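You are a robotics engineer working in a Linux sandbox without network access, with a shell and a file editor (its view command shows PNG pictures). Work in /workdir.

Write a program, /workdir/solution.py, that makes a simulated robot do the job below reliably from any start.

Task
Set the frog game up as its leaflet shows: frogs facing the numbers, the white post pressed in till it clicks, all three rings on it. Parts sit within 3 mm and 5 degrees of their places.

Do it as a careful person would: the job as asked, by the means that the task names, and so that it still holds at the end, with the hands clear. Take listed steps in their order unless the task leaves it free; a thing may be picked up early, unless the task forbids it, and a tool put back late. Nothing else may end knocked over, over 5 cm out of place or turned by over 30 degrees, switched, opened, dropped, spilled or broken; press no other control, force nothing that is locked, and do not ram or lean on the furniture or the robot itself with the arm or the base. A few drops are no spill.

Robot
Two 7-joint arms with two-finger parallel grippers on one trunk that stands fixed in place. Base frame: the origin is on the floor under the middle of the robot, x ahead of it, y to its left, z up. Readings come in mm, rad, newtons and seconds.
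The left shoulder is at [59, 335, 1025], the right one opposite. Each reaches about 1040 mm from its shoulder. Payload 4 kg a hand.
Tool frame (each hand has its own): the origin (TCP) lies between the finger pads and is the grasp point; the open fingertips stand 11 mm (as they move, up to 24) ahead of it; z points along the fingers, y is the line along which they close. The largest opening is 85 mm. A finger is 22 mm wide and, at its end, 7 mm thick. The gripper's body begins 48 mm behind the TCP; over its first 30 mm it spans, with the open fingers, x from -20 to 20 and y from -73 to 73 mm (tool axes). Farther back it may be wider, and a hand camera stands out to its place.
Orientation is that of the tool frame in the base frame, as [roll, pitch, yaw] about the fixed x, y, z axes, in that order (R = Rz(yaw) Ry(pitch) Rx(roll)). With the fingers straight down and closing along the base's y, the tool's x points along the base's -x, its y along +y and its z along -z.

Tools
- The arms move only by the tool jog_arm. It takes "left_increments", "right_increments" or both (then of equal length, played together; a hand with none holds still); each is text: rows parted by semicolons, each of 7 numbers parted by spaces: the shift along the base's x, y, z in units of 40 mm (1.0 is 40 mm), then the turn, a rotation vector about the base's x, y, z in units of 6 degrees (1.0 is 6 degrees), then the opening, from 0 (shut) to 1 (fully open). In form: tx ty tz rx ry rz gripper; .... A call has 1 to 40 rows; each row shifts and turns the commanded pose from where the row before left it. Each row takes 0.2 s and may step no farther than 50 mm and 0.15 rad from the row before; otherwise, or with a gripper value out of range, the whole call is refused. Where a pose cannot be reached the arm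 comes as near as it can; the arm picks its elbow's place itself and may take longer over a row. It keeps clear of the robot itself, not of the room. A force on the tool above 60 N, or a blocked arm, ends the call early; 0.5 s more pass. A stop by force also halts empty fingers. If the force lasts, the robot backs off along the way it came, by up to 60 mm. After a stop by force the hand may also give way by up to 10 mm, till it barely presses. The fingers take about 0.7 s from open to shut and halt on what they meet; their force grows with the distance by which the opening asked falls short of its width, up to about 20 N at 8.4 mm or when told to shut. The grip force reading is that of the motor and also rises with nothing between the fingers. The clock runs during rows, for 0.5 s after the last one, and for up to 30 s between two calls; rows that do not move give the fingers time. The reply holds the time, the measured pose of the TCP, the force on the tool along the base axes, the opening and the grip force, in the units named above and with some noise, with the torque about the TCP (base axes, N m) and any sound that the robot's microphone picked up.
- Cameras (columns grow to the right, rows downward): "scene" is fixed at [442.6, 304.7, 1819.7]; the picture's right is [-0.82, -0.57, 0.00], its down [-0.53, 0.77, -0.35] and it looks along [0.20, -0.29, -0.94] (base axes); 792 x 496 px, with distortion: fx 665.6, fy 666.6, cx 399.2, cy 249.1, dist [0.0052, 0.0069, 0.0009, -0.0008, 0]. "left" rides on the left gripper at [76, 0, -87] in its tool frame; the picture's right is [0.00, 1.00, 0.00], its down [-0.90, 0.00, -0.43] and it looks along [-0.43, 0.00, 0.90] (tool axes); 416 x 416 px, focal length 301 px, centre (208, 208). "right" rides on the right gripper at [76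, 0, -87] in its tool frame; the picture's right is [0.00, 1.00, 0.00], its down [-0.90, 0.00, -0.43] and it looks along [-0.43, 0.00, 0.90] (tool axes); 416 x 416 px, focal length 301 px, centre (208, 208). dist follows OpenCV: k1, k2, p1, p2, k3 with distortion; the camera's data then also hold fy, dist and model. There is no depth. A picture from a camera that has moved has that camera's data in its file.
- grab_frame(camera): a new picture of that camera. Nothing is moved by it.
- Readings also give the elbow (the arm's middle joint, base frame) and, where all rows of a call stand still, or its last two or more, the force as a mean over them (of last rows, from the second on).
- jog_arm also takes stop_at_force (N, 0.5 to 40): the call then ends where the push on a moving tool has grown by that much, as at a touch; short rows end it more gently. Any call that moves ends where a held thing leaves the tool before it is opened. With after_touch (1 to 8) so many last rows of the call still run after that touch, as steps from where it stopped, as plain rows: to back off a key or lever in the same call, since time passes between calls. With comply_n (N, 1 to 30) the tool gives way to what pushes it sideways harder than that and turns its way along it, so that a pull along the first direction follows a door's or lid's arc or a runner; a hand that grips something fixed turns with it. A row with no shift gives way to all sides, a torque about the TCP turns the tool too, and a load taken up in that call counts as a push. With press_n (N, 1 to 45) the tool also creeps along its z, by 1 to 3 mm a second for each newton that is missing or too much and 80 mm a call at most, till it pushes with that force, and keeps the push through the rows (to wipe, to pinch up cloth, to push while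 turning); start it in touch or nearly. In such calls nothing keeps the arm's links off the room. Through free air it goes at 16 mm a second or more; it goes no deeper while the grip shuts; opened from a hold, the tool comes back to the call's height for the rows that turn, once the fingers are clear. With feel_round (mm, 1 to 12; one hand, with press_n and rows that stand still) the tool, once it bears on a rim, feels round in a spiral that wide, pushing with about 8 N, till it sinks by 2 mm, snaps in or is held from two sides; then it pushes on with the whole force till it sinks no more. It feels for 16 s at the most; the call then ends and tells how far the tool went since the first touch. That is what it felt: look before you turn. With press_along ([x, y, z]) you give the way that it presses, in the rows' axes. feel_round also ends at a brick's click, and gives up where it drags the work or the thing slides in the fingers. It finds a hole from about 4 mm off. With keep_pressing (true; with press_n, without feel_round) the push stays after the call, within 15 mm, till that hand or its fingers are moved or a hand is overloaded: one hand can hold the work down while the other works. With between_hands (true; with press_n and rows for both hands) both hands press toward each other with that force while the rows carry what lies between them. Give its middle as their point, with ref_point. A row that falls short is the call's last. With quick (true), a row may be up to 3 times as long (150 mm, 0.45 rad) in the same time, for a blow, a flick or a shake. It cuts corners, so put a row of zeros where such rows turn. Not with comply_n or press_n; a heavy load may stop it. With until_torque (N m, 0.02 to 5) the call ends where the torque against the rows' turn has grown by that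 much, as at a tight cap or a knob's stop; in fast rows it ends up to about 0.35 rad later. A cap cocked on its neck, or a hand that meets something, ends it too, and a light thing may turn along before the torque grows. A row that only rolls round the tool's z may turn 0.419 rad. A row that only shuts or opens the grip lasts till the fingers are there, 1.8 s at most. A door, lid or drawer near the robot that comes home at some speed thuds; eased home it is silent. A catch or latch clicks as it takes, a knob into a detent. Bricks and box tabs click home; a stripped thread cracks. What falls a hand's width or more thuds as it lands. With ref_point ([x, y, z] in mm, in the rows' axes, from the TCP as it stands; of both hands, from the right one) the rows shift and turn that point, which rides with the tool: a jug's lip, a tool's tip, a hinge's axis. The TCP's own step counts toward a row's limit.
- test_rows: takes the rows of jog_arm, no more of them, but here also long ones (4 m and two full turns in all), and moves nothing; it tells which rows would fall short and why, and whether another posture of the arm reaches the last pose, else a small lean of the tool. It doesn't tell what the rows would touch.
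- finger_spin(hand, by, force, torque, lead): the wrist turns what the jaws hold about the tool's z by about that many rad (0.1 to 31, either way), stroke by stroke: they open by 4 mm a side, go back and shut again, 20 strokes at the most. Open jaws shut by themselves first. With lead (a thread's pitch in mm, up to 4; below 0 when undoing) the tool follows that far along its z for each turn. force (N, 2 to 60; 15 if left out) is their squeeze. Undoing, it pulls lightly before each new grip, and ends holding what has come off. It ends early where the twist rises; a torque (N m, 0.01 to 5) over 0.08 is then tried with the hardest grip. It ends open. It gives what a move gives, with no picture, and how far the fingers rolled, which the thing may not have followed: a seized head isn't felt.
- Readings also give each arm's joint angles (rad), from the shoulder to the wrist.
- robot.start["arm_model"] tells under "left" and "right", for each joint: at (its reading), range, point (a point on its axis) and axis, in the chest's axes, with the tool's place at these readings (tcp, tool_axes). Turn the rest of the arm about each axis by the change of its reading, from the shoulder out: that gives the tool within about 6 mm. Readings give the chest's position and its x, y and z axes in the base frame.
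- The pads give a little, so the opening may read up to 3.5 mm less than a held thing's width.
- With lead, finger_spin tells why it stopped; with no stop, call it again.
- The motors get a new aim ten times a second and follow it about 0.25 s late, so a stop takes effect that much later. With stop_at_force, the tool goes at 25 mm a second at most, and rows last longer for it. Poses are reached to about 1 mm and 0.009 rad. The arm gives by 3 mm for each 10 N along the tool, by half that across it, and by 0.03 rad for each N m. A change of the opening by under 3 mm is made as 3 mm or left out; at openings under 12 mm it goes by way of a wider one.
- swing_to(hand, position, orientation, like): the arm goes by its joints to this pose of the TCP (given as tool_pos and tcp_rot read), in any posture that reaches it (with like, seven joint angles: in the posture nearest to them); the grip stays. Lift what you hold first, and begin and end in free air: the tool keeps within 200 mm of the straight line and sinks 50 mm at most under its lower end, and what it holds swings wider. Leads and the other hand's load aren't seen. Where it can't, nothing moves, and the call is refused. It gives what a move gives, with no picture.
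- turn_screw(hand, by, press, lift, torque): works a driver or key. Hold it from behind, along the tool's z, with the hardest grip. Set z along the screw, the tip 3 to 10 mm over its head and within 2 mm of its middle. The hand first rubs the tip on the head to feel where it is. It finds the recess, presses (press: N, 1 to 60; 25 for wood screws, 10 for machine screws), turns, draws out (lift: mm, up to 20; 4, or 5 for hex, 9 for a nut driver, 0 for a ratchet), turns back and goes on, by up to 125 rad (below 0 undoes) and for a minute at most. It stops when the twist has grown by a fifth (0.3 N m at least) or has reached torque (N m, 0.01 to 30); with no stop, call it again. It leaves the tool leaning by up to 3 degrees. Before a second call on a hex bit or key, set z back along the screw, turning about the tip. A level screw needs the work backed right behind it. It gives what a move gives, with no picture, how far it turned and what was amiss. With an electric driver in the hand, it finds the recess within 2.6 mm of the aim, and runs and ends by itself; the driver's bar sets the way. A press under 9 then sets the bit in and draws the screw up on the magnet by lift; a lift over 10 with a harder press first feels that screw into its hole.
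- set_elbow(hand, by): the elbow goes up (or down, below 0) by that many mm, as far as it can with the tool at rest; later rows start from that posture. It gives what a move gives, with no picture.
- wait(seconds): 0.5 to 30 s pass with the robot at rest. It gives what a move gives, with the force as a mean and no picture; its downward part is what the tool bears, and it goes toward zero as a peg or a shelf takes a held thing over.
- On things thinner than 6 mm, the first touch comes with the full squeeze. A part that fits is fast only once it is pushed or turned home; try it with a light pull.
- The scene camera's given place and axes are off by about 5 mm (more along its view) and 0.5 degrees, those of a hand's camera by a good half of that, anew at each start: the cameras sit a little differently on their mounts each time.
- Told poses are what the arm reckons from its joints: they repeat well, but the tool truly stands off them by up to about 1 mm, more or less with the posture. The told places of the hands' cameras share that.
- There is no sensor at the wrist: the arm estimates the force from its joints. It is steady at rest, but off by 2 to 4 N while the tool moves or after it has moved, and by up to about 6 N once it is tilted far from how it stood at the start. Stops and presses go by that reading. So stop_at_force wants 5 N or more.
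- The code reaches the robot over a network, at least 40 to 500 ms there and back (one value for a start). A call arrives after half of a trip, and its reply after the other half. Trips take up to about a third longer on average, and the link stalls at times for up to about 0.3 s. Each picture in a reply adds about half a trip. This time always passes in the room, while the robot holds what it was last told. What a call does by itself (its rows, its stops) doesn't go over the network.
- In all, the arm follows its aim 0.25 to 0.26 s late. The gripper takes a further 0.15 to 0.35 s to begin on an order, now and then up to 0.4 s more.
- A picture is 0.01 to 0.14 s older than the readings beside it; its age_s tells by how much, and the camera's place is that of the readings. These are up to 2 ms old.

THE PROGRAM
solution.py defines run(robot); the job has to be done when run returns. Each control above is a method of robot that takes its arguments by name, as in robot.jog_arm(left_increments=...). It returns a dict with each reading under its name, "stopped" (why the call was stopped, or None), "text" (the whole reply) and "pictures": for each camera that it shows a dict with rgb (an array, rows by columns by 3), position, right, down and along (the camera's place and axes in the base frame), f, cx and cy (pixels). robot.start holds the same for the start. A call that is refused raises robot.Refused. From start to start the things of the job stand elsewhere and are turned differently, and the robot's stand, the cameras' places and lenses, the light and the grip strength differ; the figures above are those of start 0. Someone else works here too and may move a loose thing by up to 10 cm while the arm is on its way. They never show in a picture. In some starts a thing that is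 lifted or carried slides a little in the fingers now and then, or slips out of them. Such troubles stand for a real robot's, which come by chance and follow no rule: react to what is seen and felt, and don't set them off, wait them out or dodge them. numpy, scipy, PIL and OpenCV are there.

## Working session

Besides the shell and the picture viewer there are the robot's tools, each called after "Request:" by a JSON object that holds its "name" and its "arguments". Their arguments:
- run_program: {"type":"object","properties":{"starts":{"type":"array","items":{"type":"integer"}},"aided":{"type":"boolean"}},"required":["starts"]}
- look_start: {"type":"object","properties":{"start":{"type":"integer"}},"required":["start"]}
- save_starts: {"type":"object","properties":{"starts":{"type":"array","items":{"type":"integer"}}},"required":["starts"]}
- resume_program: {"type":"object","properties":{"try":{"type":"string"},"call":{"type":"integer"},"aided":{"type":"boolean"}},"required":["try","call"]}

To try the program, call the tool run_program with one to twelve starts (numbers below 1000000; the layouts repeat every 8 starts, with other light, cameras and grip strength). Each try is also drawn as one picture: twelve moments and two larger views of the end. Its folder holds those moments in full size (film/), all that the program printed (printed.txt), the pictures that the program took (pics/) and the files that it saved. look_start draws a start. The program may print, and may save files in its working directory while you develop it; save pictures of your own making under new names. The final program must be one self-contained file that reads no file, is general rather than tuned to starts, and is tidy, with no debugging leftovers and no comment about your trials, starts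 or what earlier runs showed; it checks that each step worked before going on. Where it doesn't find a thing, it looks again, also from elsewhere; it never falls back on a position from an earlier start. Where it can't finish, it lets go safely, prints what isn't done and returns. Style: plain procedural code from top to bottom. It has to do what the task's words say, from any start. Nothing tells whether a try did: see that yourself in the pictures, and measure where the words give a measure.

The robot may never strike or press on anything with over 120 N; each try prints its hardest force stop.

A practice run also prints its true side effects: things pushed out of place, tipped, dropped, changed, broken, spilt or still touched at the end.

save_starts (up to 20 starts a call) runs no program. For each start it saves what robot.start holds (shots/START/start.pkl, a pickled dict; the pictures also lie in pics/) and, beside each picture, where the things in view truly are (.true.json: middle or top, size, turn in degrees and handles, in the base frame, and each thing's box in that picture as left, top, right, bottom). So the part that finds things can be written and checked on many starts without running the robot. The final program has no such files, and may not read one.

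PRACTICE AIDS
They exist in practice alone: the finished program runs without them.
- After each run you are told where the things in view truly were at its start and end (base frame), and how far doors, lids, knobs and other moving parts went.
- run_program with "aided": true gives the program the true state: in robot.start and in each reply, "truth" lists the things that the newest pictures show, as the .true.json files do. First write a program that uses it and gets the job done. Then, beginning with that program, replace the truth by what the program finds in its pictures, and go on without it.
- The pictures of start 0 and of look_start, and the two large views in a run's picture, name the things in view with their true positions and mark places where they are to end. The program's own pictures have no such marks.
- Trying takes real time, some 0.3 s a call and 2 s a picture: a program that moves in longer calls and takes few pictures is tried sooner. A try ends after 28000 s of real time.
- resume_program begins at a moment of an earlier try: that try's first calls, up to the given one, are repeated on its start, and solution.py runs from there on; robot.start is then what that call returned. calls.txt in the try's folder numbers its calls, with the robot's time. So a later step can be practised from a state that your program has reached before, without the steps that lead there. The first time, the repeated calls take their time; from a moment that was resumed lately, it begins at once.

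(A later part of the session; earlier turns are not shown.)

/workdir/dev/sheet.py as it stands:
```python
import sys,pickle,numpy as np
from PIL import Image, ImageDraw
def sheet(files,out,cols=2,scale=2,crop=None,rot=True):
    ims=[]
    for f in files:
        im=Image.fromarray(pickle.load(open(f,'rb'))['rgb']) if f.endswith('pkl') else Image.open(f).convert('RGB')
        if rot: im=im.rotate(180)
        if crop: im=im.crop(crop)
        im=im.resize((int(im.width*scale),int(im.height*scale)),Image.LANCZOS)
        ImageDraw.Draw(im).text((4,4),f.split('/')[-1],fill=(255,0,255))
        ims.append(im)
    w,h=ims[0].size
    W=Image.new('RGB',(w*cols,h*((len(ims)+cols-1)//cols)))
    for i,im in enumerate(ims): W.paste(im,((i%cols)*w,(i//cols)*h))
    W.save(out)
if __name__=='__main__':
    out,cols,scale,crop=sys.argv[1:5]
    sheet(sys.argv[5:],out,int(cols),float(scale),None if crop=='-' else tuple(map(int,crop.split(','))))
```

View /workdir/v/a.png

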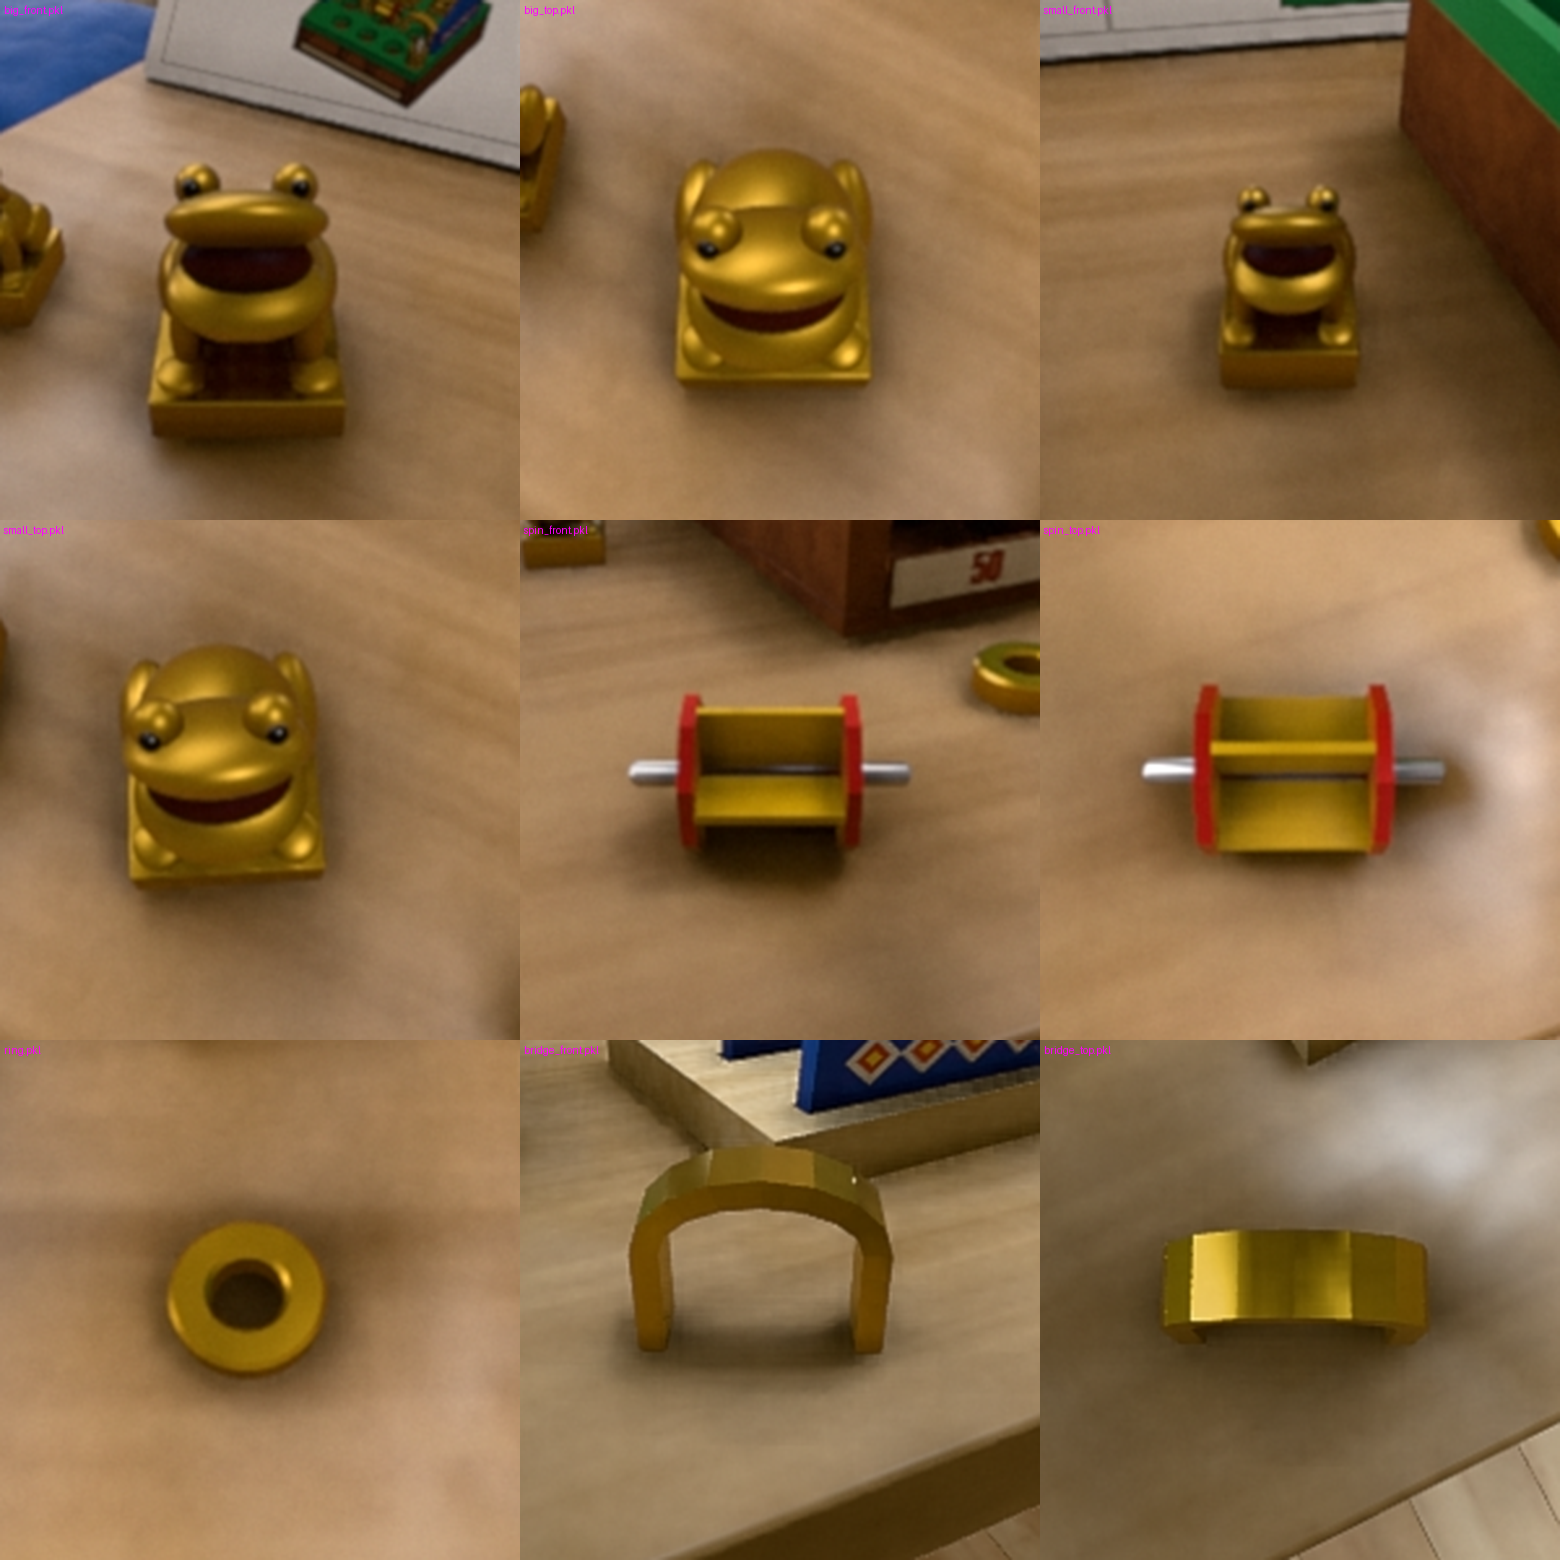

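View /workdir/v/b.png

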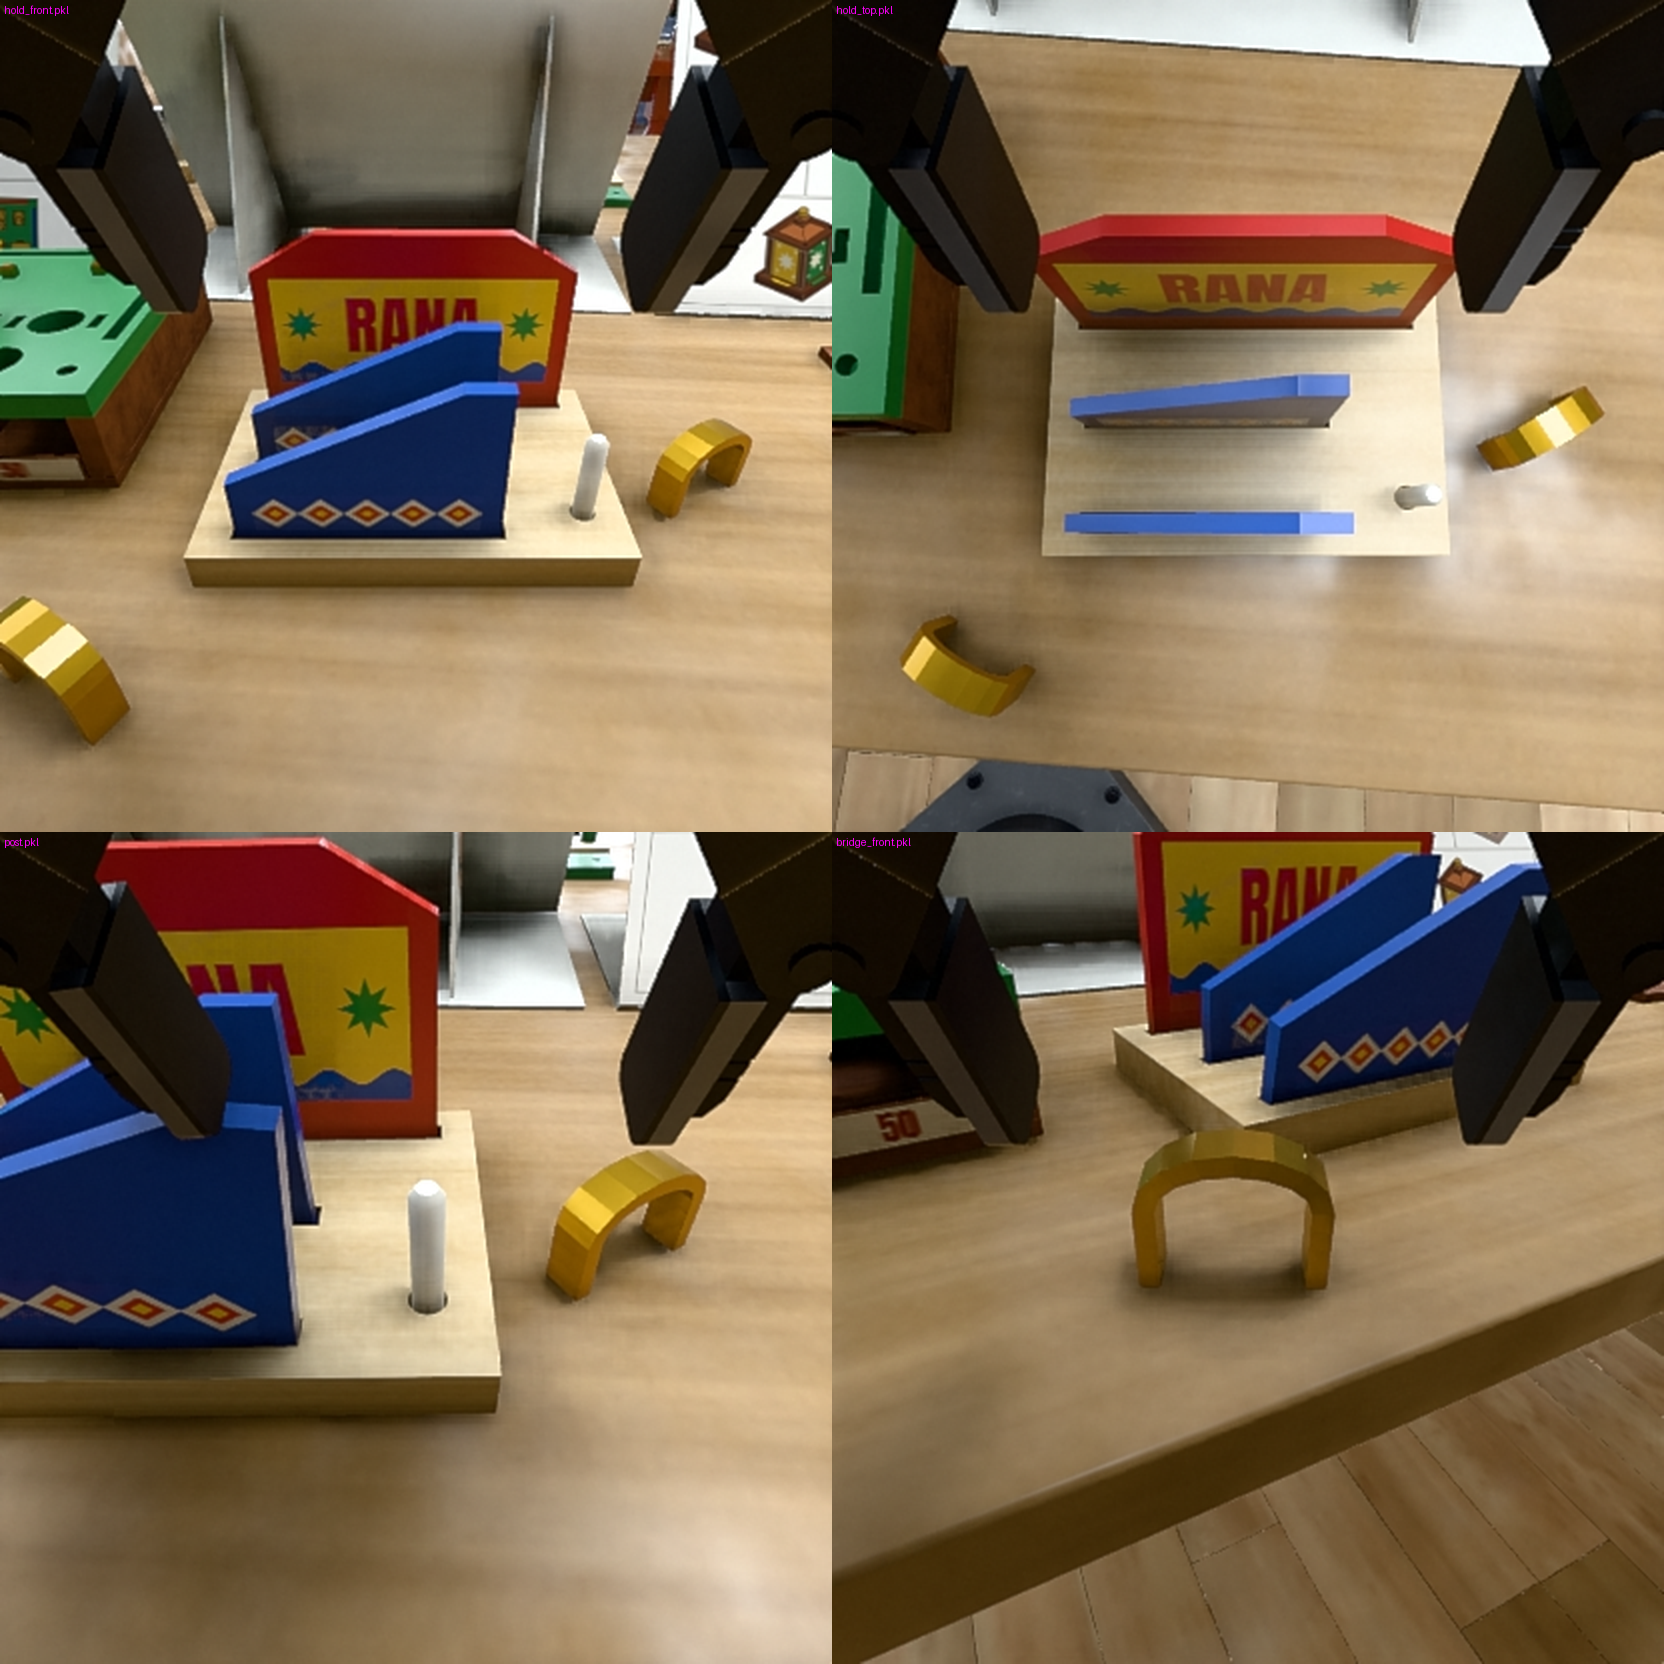

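View /workdir/v/c.png

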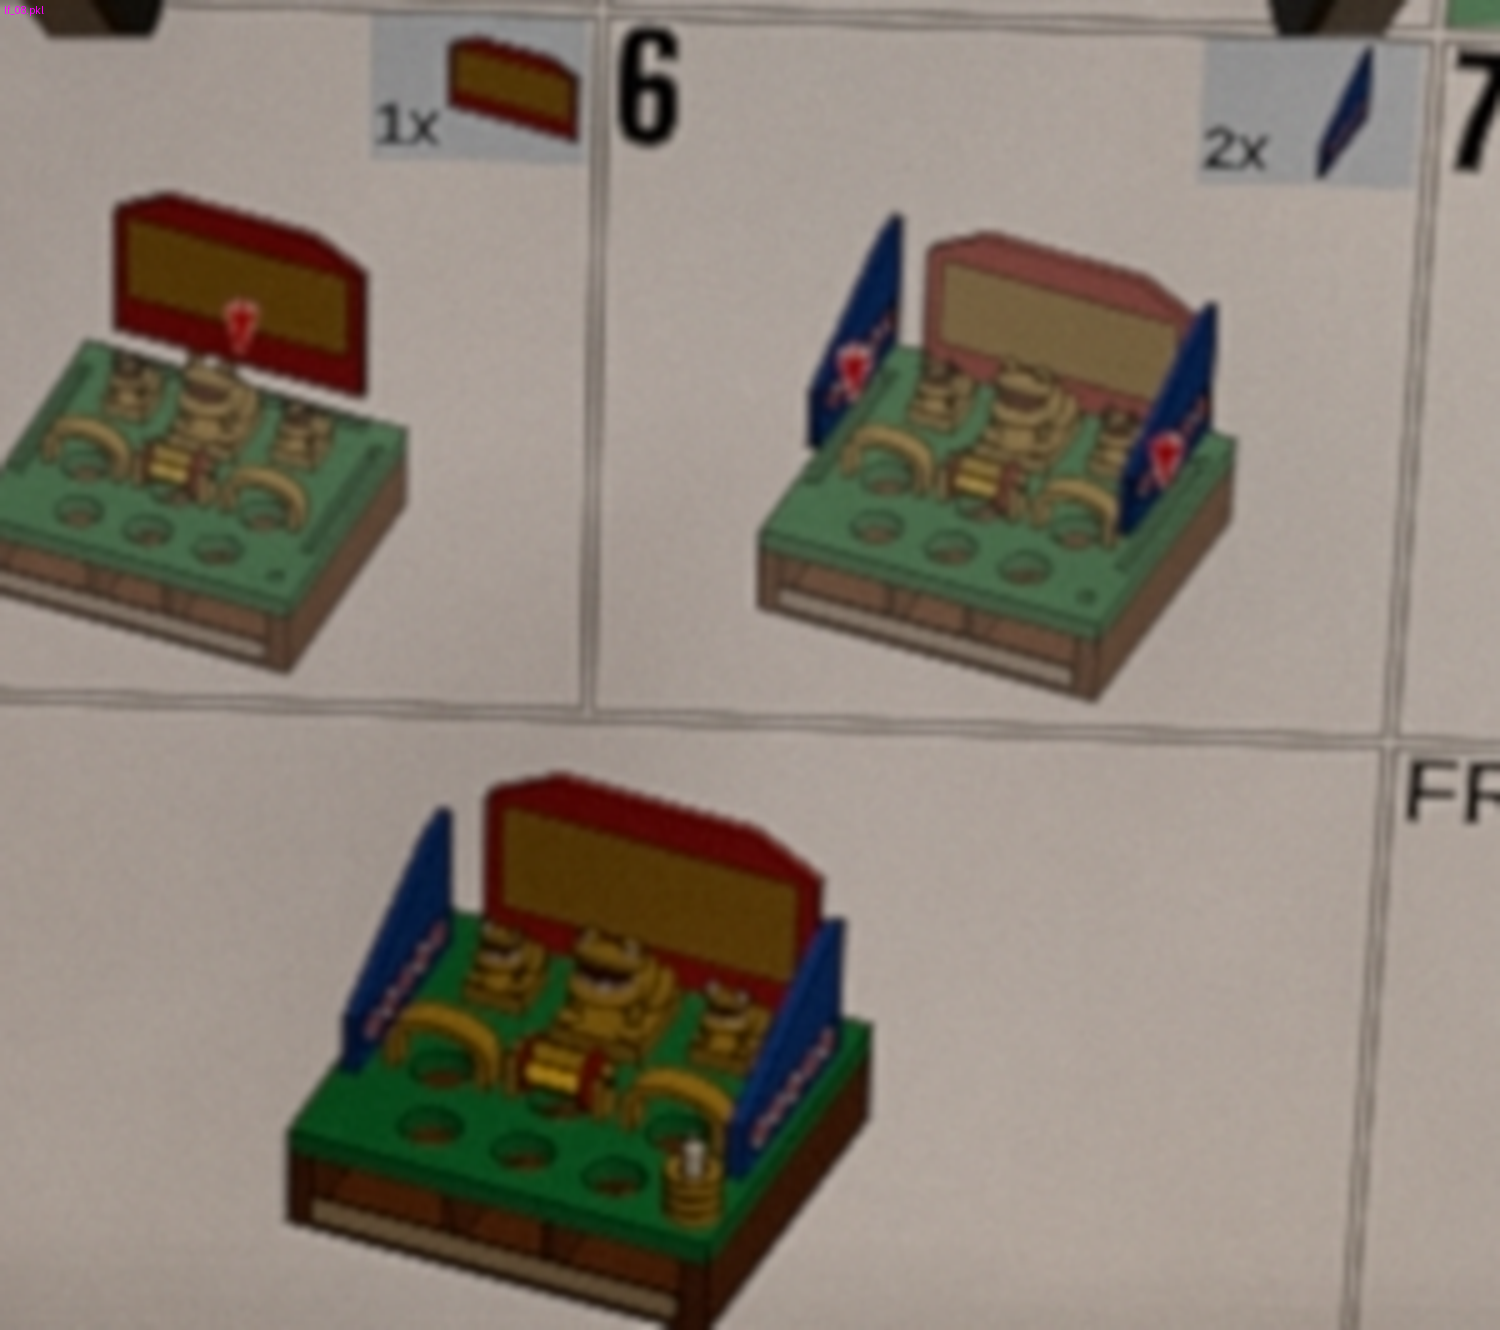

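```bash
cd /workdir; cat > dev/rect.py <<'EOF'
import pickle,numpy as np,cv2
from scipy.optimize import least_squares
from scipy.spatial.transform import Rotation as Rot
from scipy.ndimage import map_coordinates
def load(f): return pickle.load(open(f,'rb'))
def proj(p,X,d=np.zeros(6)):
    A=np.array([p['right'],p['down'],p['along']])
    Y=(X-p['position'])@A.T
    Y=(Y-d[:3])@Rot.from_rotvec(d[3:]).as_matrix()
    return np.stack([p['cx']+p['f']*Y[...,0]/Y[...,2],p['cy']+p['f']*Y[...,1]/Y[...,2]],-1)
if __name__=='__main__':
    out=[]
    for n in ['box_front','box_mid']:
        p=load(f'runs/004_start0/{n}.pkl')
        g=np.arange(-120,120,0.3)
        V,U=np.meshgrid(-g,-g)
        c,s=np.cos(np.radians(5)),np.sin(np.radians(5))
        X=np.stack([739+c*U-s*V,-10+s*U+c*V,U*0+800],-1)
        uv=proj(p,X).astype(np.float32)
        im=cv2.remap(p['rgb'],uv[...,0],uv[...,1],cv2.INTER_CUBIC)
        for k in range(-120,121,20):
            i=int((120-k)/0.3); cv2.line(im,(i,0),(i,8),(255,255,255)); cv2.putText(im,str(k),(i-10,22),0,0.4,(255,0,255)); cv2.line(im,(0,i),(8,i),(255,255,255)); cv2.putText(im,str(k),(10,i+4),0,0.4,(255,0,255))
        out.append(im)
    cv2.imwrite('v/a.png',np.hstack(out)[...,::-1])
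EOF
python3 dev/rect.py; python3 -c "
import pickle,numpy as np
for s in range(16):
    st=pickle.load(open(f'shots/{s}/start.pkl','rb'))
    print(s,[(c,p['f'],p['cx'],p['cy'],p['rgb'].shape[:2],'dist' in p, p['rgb'].reshape(-1,3).mean(0).round()) for c,p in st['pictures'].items() if c!='scene'], st['left_tool_pos'],st['right_tool_pos'])
" | sed 's/array//g'
```

```text
0 [('right', 301.1, 208.0, 208.0, (416, 416), False, ([125., 113.,  86.])), ('left', 301.1, 208.0, 208.0, (416, 416), False, ([134., 112.,  82.]))] [421.6, 182.7, 1065.4] [438.6, -137.0, 1079.9]
1 [('right', 301.1, 208.0, 208.0, (416, 416), False, ([147., 136., 106.])), ('left', 301.1, 208.0, 208.0, (416, 416), False, ([153., 139., 111.]))] [475.5, 263.9, 1045.8] [438.8, -138.3, 1098.7]
2 [('right', 301.1, 208.0, 208.0, (416, 416), False, ([149., 128.,  94.])), ('left', 301.1, 208.0, 208.0, (416, 416), False, ([173., 143., 106.]))] [466.7, 278.7, 1091.4] [449.2, -99.5, 1100.7]
3 [('right', 301.1, 208.0, 208.0, (416, 416), False, ([119., 105.,  74.])), ('left', 301.1, 208.0, 208.0, (416, 416), False, ([130., 108.,  78.]))] [474.0, 265.6, 1071.2] [437.9, -140.5, 1046.5]
4 [('right', 301.1, 208.0, 208.0, (416, 416), False, ([132., 114.,  82.])), ('left', 301.1, 208.0, 208.0, (416, 416), False, ([124., 106.,  74.]))] [425.4, 174.2, 1102.2] [514.2, -174.5, 1032.0]
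5 [('right', 301.1, 208.0, 208.0, (416, 416), False, ([157., 133., 100.])), ('left', 301.1, 208.0, 208.0, (416, 416), False, ([151., 133., 101.]))] [420.1, 187.2, 1112.6] [333.3, -544.9, 1063.1]
6 [('right', 301.1, 208.0, 208.0, (416, 416), False, ([151., 122.,  87.])), ('left', 301.1, 208.0, 208.0, (416, 416), False, ([150., 131.,  98.]))] [507.3, 291.2, 1083.3] [329.2, -550.1, 1081.8]
7 [('right', 301.1, 208.0, 208.0, (416, 416), False, ([146., 122.,  85.])), ('left', 301.1, 208.0, 208.0, (416, 416), False, ([152., 125.,  88.]))] [398.4, 228.6, 1094.7] [442.5, -125.0, 1095.8]
8 [('right', 301.1, 208.0, 208.0, (416, 416), False, ([154., 133., 102.])), ('left', 301.1, 208.0, 208.0, (416, 416), False, ([157., 135., 104.]))] [424.5, 178.3, 1094.1] [433.0, -154.9, 1099.0]
9 [('right', 301.1, 208.0, 208.0, (416, 416), False, ([123., 115.,  86.])), ('left', 301.1, 208.0, 208.0, (416, 416), False, ([97., 85., 64.]))] [491.9, 330.8, 1075.4] [531.3, -114.6, 1007.4]
10 [('right', 301.1, 208.0, 208.0, (416, 416), False, ([131., 114.,  85.])), ('left', 301.1, 208.0, 208.0, (416, 416), False, ([142., 126.,  94.]))] [471.7, 269.4, 1106.2] [434.2, -151.0, 1069.4]
11 [('right', 301.1, 208.0, 208.0, (416, 416), False, ([161., 143., 106.])), ('left', 301.1, 208.0, 208.0, (416, 416), False, ([140., 118.,  89.]))] [459.0, 291.2, 1060.7] [530.4, -116.8, 1023.4]
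12 [('right', 301.1, 208.0, 208.0, (416, 416), False, ([141., 113.,  80.])), ('left', 301.1, 208.0, 208.0, (416, 416), False, ([158., 130.,  93.]))] [408.5, 210.9, 1092.9] [436.9, -143.3, 1089.0]
13 [('right', 301.1, 208.0, 208.0, (416, 416), False, ([148., 132.,  98.])), ('left', 301.1, 208.0, 208.0, (416, 416), False, ([157., 134., 102.]))] [412.4, 202.9, 1085.8] [516.9, -167.5, 1005.2]
14 [('right', 301.1, 208.0, 208.0, (416, 416), False, ([144., 130.,  99.])), ('left', 301.1, 208.0, 208.0, (416, 416), False, ([122., 109.,  83.]))] [410.9, 205.9, 1106.4] [515.4, -171.3, 1014.0]
15 [('right', 301.1, 208.0, 208.0, (416, 416), False, ([167., 133.,  95.])), ('left', 301.1, 208.0, 208.0, (416, 416), False, ([153., 129.,  95.]))] [395.4, 234.6, 1110.2] [442.7, -124.1, 1077.3]
```

View /workdir/v/a.png

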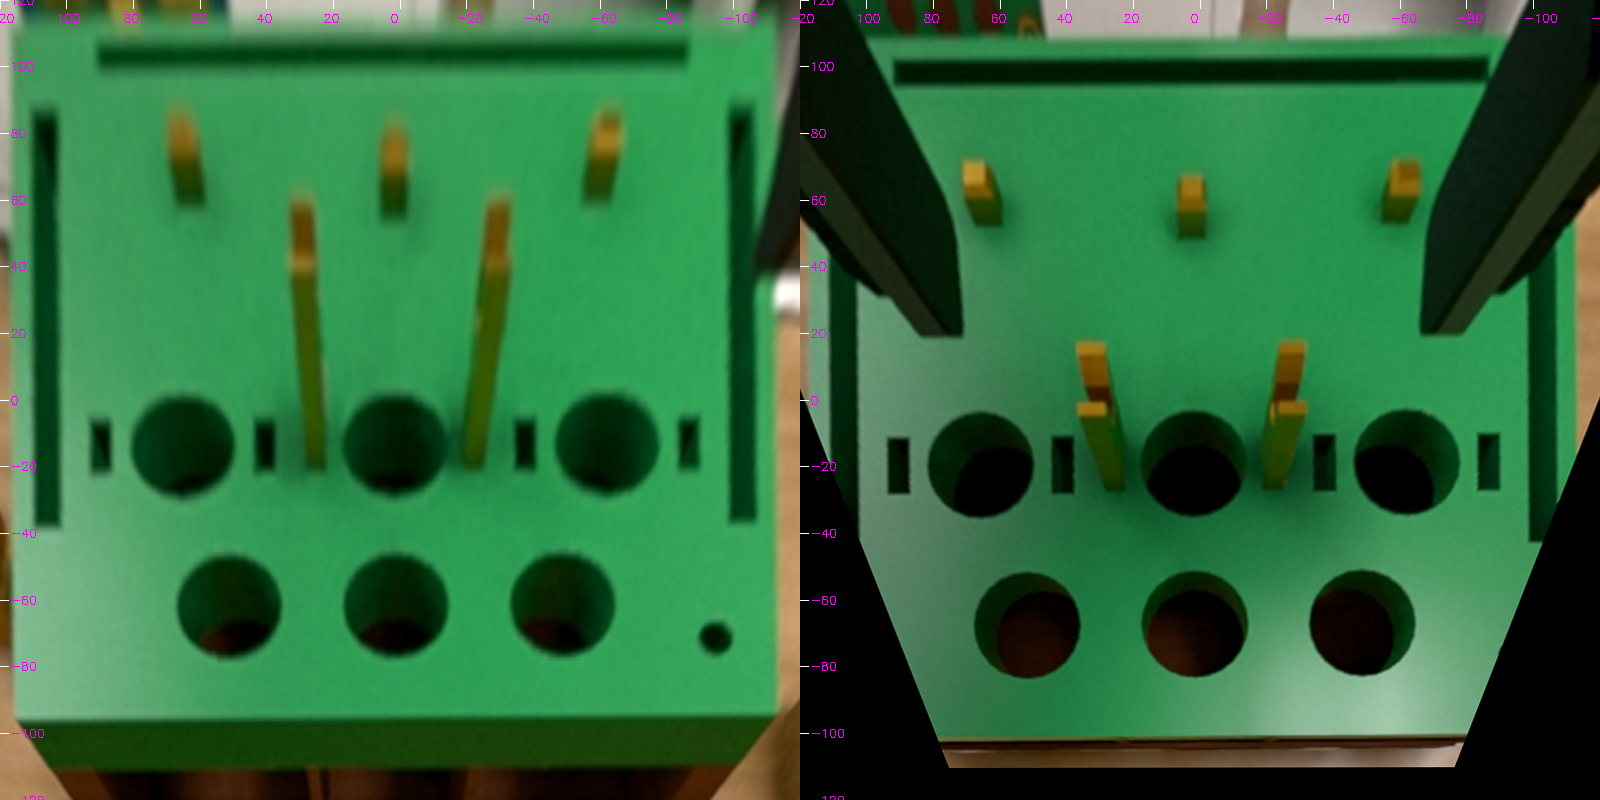

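```bash
cd /workdir; cat > dev/base.py <<'EOF'
import time, pickle
import numpy as np
import cv2
from scipy.spatial.transform import Rotation as Rot

CAM_T = np.array([76., 0, -87.])
CAM_A = np.array([-0.4305, 0, 0.9026])
def Rz(d): return Rot.from_euler('z', d, degrees=True).as_matrix()
def Ry(d): return Rot.from_euler('y', d, degrees=True).as_matrix()
def Rx(d): return Rot.from_euler('x', d, degrees=True).as_matrix()
DOWN = np.diag([-1., 1, -1])
SIDE={'left':1,'right':-1}
S = {}
def axes(yaw,pitch,roll=0): return Rz(yaw)@Ry(-pitch)@Rx(roll)@DOWN
def angles(R):
    a=Rot.from_matrix(R@DOWN).as_euler('ZYX',degrees=True); return np.array([a[0],-a[1],a[2]])
def pose(h):
    r = S['last']
    return np.array(r[h+'_tool_pos']), Rot.from_euler('xyz', r[h+'_tcp_rot']).as_matrix()
def posture(h,p,R):
    sh=np.array([59,335*SIDE[h],1025.]); w=np.array(p)-309.5*R[:,2]
    d=np.linalg.norm(w-sh); e=(w-sh)/d; dd=min(d,734)
    a=(421**2-314**2+dd*dd)/(2*dd); up=np.array([0,0.25*SIDE[h],1.]); up-=e*(up@e); up/=np.linalg.norm(up)
    el=sh+e*a+up*np.sqrt(max(421**2-a*a,0)); f=(w-el)/np.linalg.norm(w-el)
    a6=np.cross(f,R[:,2]); bend=np.degrees(np.arccos(f@R[:,2]))
    ang=np.degrees(np.arctan2(np.cross(a6,R[:,1])@R[:,2],a6@R[:,1]))
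    return d,bend,SIDE[h]*((ang+360)%360-180)
def unwrap(h,yaw,j7):
    c=SIDE[h]*(165-j7); return c+(yaw-c+180)%360-180
def path(h,p,R,step=40):
    p0,R0=pose(h); a0=angles(R0); a1=angles(R)
    a0[0]=unwrap(h,a0[0],np.degrees(S['last'][h+'_joint angles'][6])); a1[0]=unwrap(h,a1[0],posture(h,p,R)[2])
    d=np.array(p)-p0
    n=int(max(1,np.ceil(np.linalg.norm(d)/step),np.ceil(np.linalg.norm(a1-a0)/7.5)))
    Rs=[axes(*(a0+(a1-a0)*i/n)) for i in range(n+1)]
    return [[*(d/n/40),*(np.degrees(Rot.from_matrix(Rs[i+1]@Rs[i].T).as_rotvec())/6)] for i in range(n)]
def text(rows,g): return '; '.join(' '.join('%.5f'%v for v in [*r,g]) for r in rows)
def move(h, p, R, g=None, step=40, hold=1, quiet=False, **kw):
    if g is None: g=S.get(h+'g',1)
    S[h+'g']=g
    rows=path(h,p,R,step)+[[0]*6]*hold
    while rows:
        r = S['robot'].jog_arm(**{h+'_increments': text(rows[:40],g)}, **kw); rows=rows[40:]
        S['last'] = r
        if r['stopped']: break
    q, Q = pose(h)
    e=np.degrees(Rot.from_matrix(Q@R.T).as_rotvec())
    if not quiet or np.linalg.norm(q-p)>2 or np.linalg.norm(e)>1:
        print(h[0], np.round(p), 'err', np.round(q-p,1), np.round(e,1), r['stopped'] or '', 'pred',np.round(posture(h,p,R)),'j67',np.round(np.degrees(r[h+'_joint angles'][5:])), 'F', r[h+'_ft_force'],'w',r[h+'_gripper_width'])
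    return r
def grip(h,g,n=5):
    S[h+'g']=g
    r=S['last']=S['robot'].jog_arm(**{h+'_increments': text([[0]*6]*n,g)})
    print(h[0],'grip',g,'w',r[h+'_gripper_width'],r[h+'_grasp_force'],'F',r[h+'_ft_force'],np.round(pose(h)[0],1),r['stopped'] or '')
    return r
def cam_pose(target, dist, yaw, el):
    R = axes(yaw,el-25.5)
    return np.array(target) - R@CAM_A*dist - R@CAM_T, R
def grab(h, name=None):
    r = S['robot'].grab_frame(camera=h)
    p = r['pictures'][h]
    if name:
        d = dict(p); d['reading'] = {k:v for k,v in S['last'].items() if k not in ('pictures',)}
        d['truth']=r.get('truth'); d['hand']=h
        pickle.dump(d, open(name+'.pkl','wb'))
    return p
def look(h,name,target,dist,yaw,el,limit=722):
    p,R=cam_pose(target,dist,yaw,el)
    d,b,j=posture(h,p,R)
    if d>limit or abs(j)>160 or b>112: print('skip',name,round(d),round(b),round(j)); return
    move(h,p,R,quiet=True); return grab(h,name)
EOF
cat > dev/e2.py <<'EOF'
def run(robot):
    S['robot']=robot; S['last']=robot.start
    c=np.array([739,-10,806.])
    move('right',[420,-380,1050],axes(-150,-10))
    move('left',[520,150,1020],axes(150,-20))
    V=[(c+[-20,0,0],280,180,-15),(c+[-30,0,0],240,150,-5),(c+[-40,20,0],200,155,10),(c+[0,0,0],200,170,-20),(c+[50,0,0],190,160,-20),(c+[-50,-50,0],170,150,0),(c+[-20,50,0],200,100,10),(c+[-20,50,0],220,240,20),(c+[-20,20,0],250,290,50),(c+[-20,0,0],280,300,60)]
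    for i,(t,d,y,e) in enumerate(V): look('left','boxL%d'%i,t,d,y,e)
    move('left',[420,380,1050],axes(150,-10))
    for i,(t,d,y,e) in enumerate(V): look('right','boxR%d'%i,(t-c)*[1,-1,1]+c,d,-y,e)
    move('right',[500,-250,1050],axes(-150,-10))
    r=robot.test_rows(right_increments=text(path('right',[850,0,890],axes(-90,-40),400),1)); print(r)
    r=robot.test_rows(right_increments=text(path('right',[700,0,890],axes(-180,-30),400),1)); print(r['text'])
    # each hand seen by the other
    move('right',[520,-130,1000],axes(-180,0),g=0.15)
    look('left','grip0',[540,-130,1070],380,270,80)
    move('right',[520,-130,1000],axes(-90,0),g=0.15)
    grab('left','grip1')
    grip('right',0.55)
    grab('left','grip2')
    grab('right','fing')
EOF
cat dev/base.py dev/e2.py > solution.py
```

```text
(no output)
```

Request:
{"name": "run_program", "arguments": {"starts": [0], "aided": true}}

```text
start 0: the program ran to its end; ended at 84 s after 50 calls; force stops 0; side effects: none; picture: runs/005_start0/film.png
truly, at the start (base frame, mm): frog game box middle [739.0, -10.0, 786.0], turned -85.0 degrees; red back board middle [719.0, -281.0, 804.0], turned -86.0 degrees; blue side board middle [666.0, -265.0, 791.0], turned -86.0 degrees; brass bridge middle [539.0, -161.0, 761.0], turned -116.0 degrees; blue side board middle [614.0, -269.0, 791.0], turned -86.0 degrees; brass bridge middle [673.0, -435.0, 761.0], turned -55.0 degrees; big brass frog middle [755.0, 268.0, 772.0], turned -59.0 degrees; small brass frog middle [746.0, 349.0, 763.0], turned -65.0 degrees; small brass frog middle [744.0, 158.0, 763.0], turned -100.0 degrees; paddle spinner middle [553.0, 141.0, 755.0], turned -110.0 degrees; throwing ring middle [686.0, 356.0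, 744.0], turned -78.0 degrees; throwing ring middle [659.0, 258.0, 744.0], turned -94.0 degrees; throwing ring middle [589.0, 54.0, 744.0], turned -71.0 degrees; white ring post middle [633.0, -367.0, 775.0], turned -86.0 degrees; board holder middle [667.0, -285.0, 750.0], turned -86.0 degrees
truly, at the end (base frame, mm): frog game box middle [739.0, -10.0, 786.0], turned -85.0 degrees; red back board middle [719.0, -281.0, 804.0], turned -86.0 degrees; blue side board middle [666.0, -265.0, 791.0], turned -86.0 degrees; brass bridge middle [539.0, -161.0, 761.0], turned -116.0 degrees; blue side board middle [614.0, -269.0, 791.0], turned -86.0 degrees; brass bridge middle [673.0, -435.0, 761.0], turned -55.0 degrees; big brass frog middle [755.0, 268.0, 772.0], turned -59.0 degrees; small brass frog middle [746.0, 349.0, 763.0], turned -65.0 degrees; small brass frog middle [744.0, 158.0, 763.0], turned -100.0 degrees; paddle spinner middle [553.0, 141.0, 755.0], turned -110.0 degrees; throwing ring middle [589.0, 54.0, 744.0], turned -71.0 degrees; white ring post middle [633.0, -367.0, 775.0], turned -86.0 degrees; board holder middle [667.0, -285.0, 750.0], turned -86.0 degrees
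red back board', 'centre': [719.0, -281.0, 804.0], 'size': [170.0, 8.0, 118.0], 'yaw': -86.0, 'tilt': 0, 'foot_top_z': [745.0, 863.0]}, {'name': 'blue side board', 'centre': [666.0, -265.0, 791.0], 'size': [120.0, 8.0, 92.0], 'yaw': -86.0, 'tilt': 0, 'foot_top_z': [745.0, 837.0]}, {'name': 'brass bridge', 'centre': [539.0, -161.0, 761.0], 'size': [53.0, 16.0, 42.0], 'yaw': -116.0, 'tilt': 0, 'foot_top_z': [740.0, 783.0]}, {'name': 'blue side board', 'centre': [614.0, -269.0, 791.0], 'size': [120.0, 8.0, 92.0], 'yaw': -86.0, 'tilt': 0, 'foot_top_z': [745.0, 837.0]}, {'name': 'brass bridge', 'centre': [673.0, -435.0, 761.0], 'size': [53.0, 16.0, 42.0], 'yaw': -55.0, 'tilt': 0, 'foot_top_z': [740.0, 783.0]}, {'name': 'big brass frog', 'centre': [755.0, 268.0, 772.0], 'size': [47.0, 57.0, 64.0], 'yaw': -59.0, 'tilt': 0, 'foot_top_z': [740.0, 804.0]}, {'name': 'small brass frog', 'centre': [746.0, 349.0, 763.0], 'size': [31.0, 37.0, 46.0], 'yaw': -65.0, 'tilt': 0, 'foot_top_z': [740.0, 786.0]}, {'name': 'small brass frog', 'centre': [744.0, 158.0, 763.0], 'size': [31.0, 37.0, 46.0], 'yaw': -100.0, 'tilt': 0, 'foot_top_z': [740.0, 786.0]}, {'name': 'paddle spinner', 'centre': [553.0, 141.0, 755.0], 'size': [56.0, 30.0, 30.0], 'yaw': -110.0, 'tilt': 0, 'foot_top_z': [740.0, 770.0]}, {'name': 'throwing ring', 'centre': [686.0, 356.0, 744.0], 'size': [29.0, 28.0, 9.0], 'yaw': -78.0, 'tilt': 0, 'foot_top_z': [740.0, 749.0]}, {'name': 'throwing ring', 'centre': [659.0, 258.0, 744.0], 'size': [29.0, 28.0, 9.0], 'yaw': -94.0, 'tilt': 0, 'foot_top_z': [740.0, 749.0]}, {'name': 'throwing ring', 'centre': [589.0, 54.0, 744.0], 'size': [29.0, 28.0, 9.0], 'yaw': -71.0, 'tilt': 0, 'foot_top_z': [740.0, 749.0]}, {'name': 'white ring post', 'centre': [633.0, -367.0, 775.0], 'size': [10.0, 10.0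, 57.0], 'yaw': -86.0, 'tilt': 0, 'foot_top_z': [747.0, 804.0]}, {'name': 'board holder', 'centre': [667.0, -285.0, 750.0], 'size': [200.0, 136.0, 20.0], 'yaw': -86.0, 'tilt': 0, 'foot_top_z': [740.0, 760.0]}, {'name': 'brass roof knob', 'centre': [640.0, -540.0, 752.0], 'size': [28.0, 28.0, 24.0], 'yaw': -90.0, 'tilt': 0, 'foot_top_z': [740.0, 764.0]}], 'pictures': {}}
every row is in reach
r [ 520 -130 1000] err [ 0.6  0.7 -0.4] [-0.2  0.4  0. ]  pred [579.  75. -34.] j67 [ 81. -48.] F [0.5, 0.6, 0.2] w 12.8
r [ 520 -130 1000] err [0.8 0.6 0.2] [-0.2  0.1  0. ]  pred [579.  75.  56.] j67 [89. 31.] F [0.2, 1.0, 0.4] w 12.8
r grip 0.55 w 46.8 0.1 F [0.2, 0.9, 0.3] [ 520.8 -129.5 1000.2]
```

```bash
cd /workdir; R=runs/005_start0; cut -c1-400 $R/printed.txt; sed -i 's/crop=None,rot=True/crop=None,rot=False/' dev/sheet.py; python3 dev/sheet.py v/a.png 5 0.8 - $R/box*.pkl;  python3 dev/sheet.py v/b.png 2 1.6 - $R/grip*.pkl $R/fing.pkl
```

```text
r [ 420 -380 1050] err [ 0.2 -0.2  0.7] [-0.1  0.2  0.1]  pred [461.  66.  26.] j67 [67. 46.] F [0.2, 0.2, 0.4] w 85.2
l [ 520  150 1020] err [ 0.1 -0.9 -0.9] [0.2 0.  0.1]  pred [485.  49.  -5.] j67 [47. 10.] F [0.5, 1.7, 0.2] w 85.2
skip boxL7 749 102 -85
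l [689.  91. 919.] err [ 11.  -16.3 -11. ] [ 19.5  -9.6 -90.6]  pred [ 625.   55. -121.] j67 [108. -39.] F [0.2, -0.4, -1.8] w 85.2
l [ 420  380 1050] err [ 1.1 -1.6  0.2] [ 0.1 -0.3 -0. ]  pred [461.  66.  26.] j67 [66. 49.] F [1.8, 1.4, -2.1] w 85.2
skip boxR7 741 102 -84
r [ 500 -250 1050] err [-0.2 -1.  -0.1] [ 0.1 -0.2 -0.4]  pred [517.  67.   8.] j67 [72. -8.] F [1.1, 1.3, 0.3] w 85.2
{'stopped': None, 'text': 'right hand would fall short: row 8, 9 (row 8: joint 4 at its end (1 is at the shoulder); short by 14.0 mm and 0.035 rad; no clear posture reaches the last pose from here; it does with the tool turned by [0.367, -0.279, -0.244] rad about the base axes)', 'right hand would fall short': 'row 8, 9 (row 8: joint 4 at its end (1 is at the shoulder); short by 14.0 mm and 0.035 
every row is in reach
r [ 520 -130 1000] err [ 0.6  0.7 -0.4] [-0.2  0.4  0. ]  pred [579.  75. -34.] j67 [ 81. -48.] F [0.5, 0.6, 0.2] w 12.8
r [ 520 -130 1000] err [0.8 0.6 0.2] [-0.2  0.1  0. ]  pred [579.  75.  56.] j67 [89. 31.] F [0.2, 1.0, 0.4] w 12.8
r grip 0.55 w 46.8 0.1 F [0.2, 0.9, 0.3] [ 520.8 -129.5 1000.2] 
```

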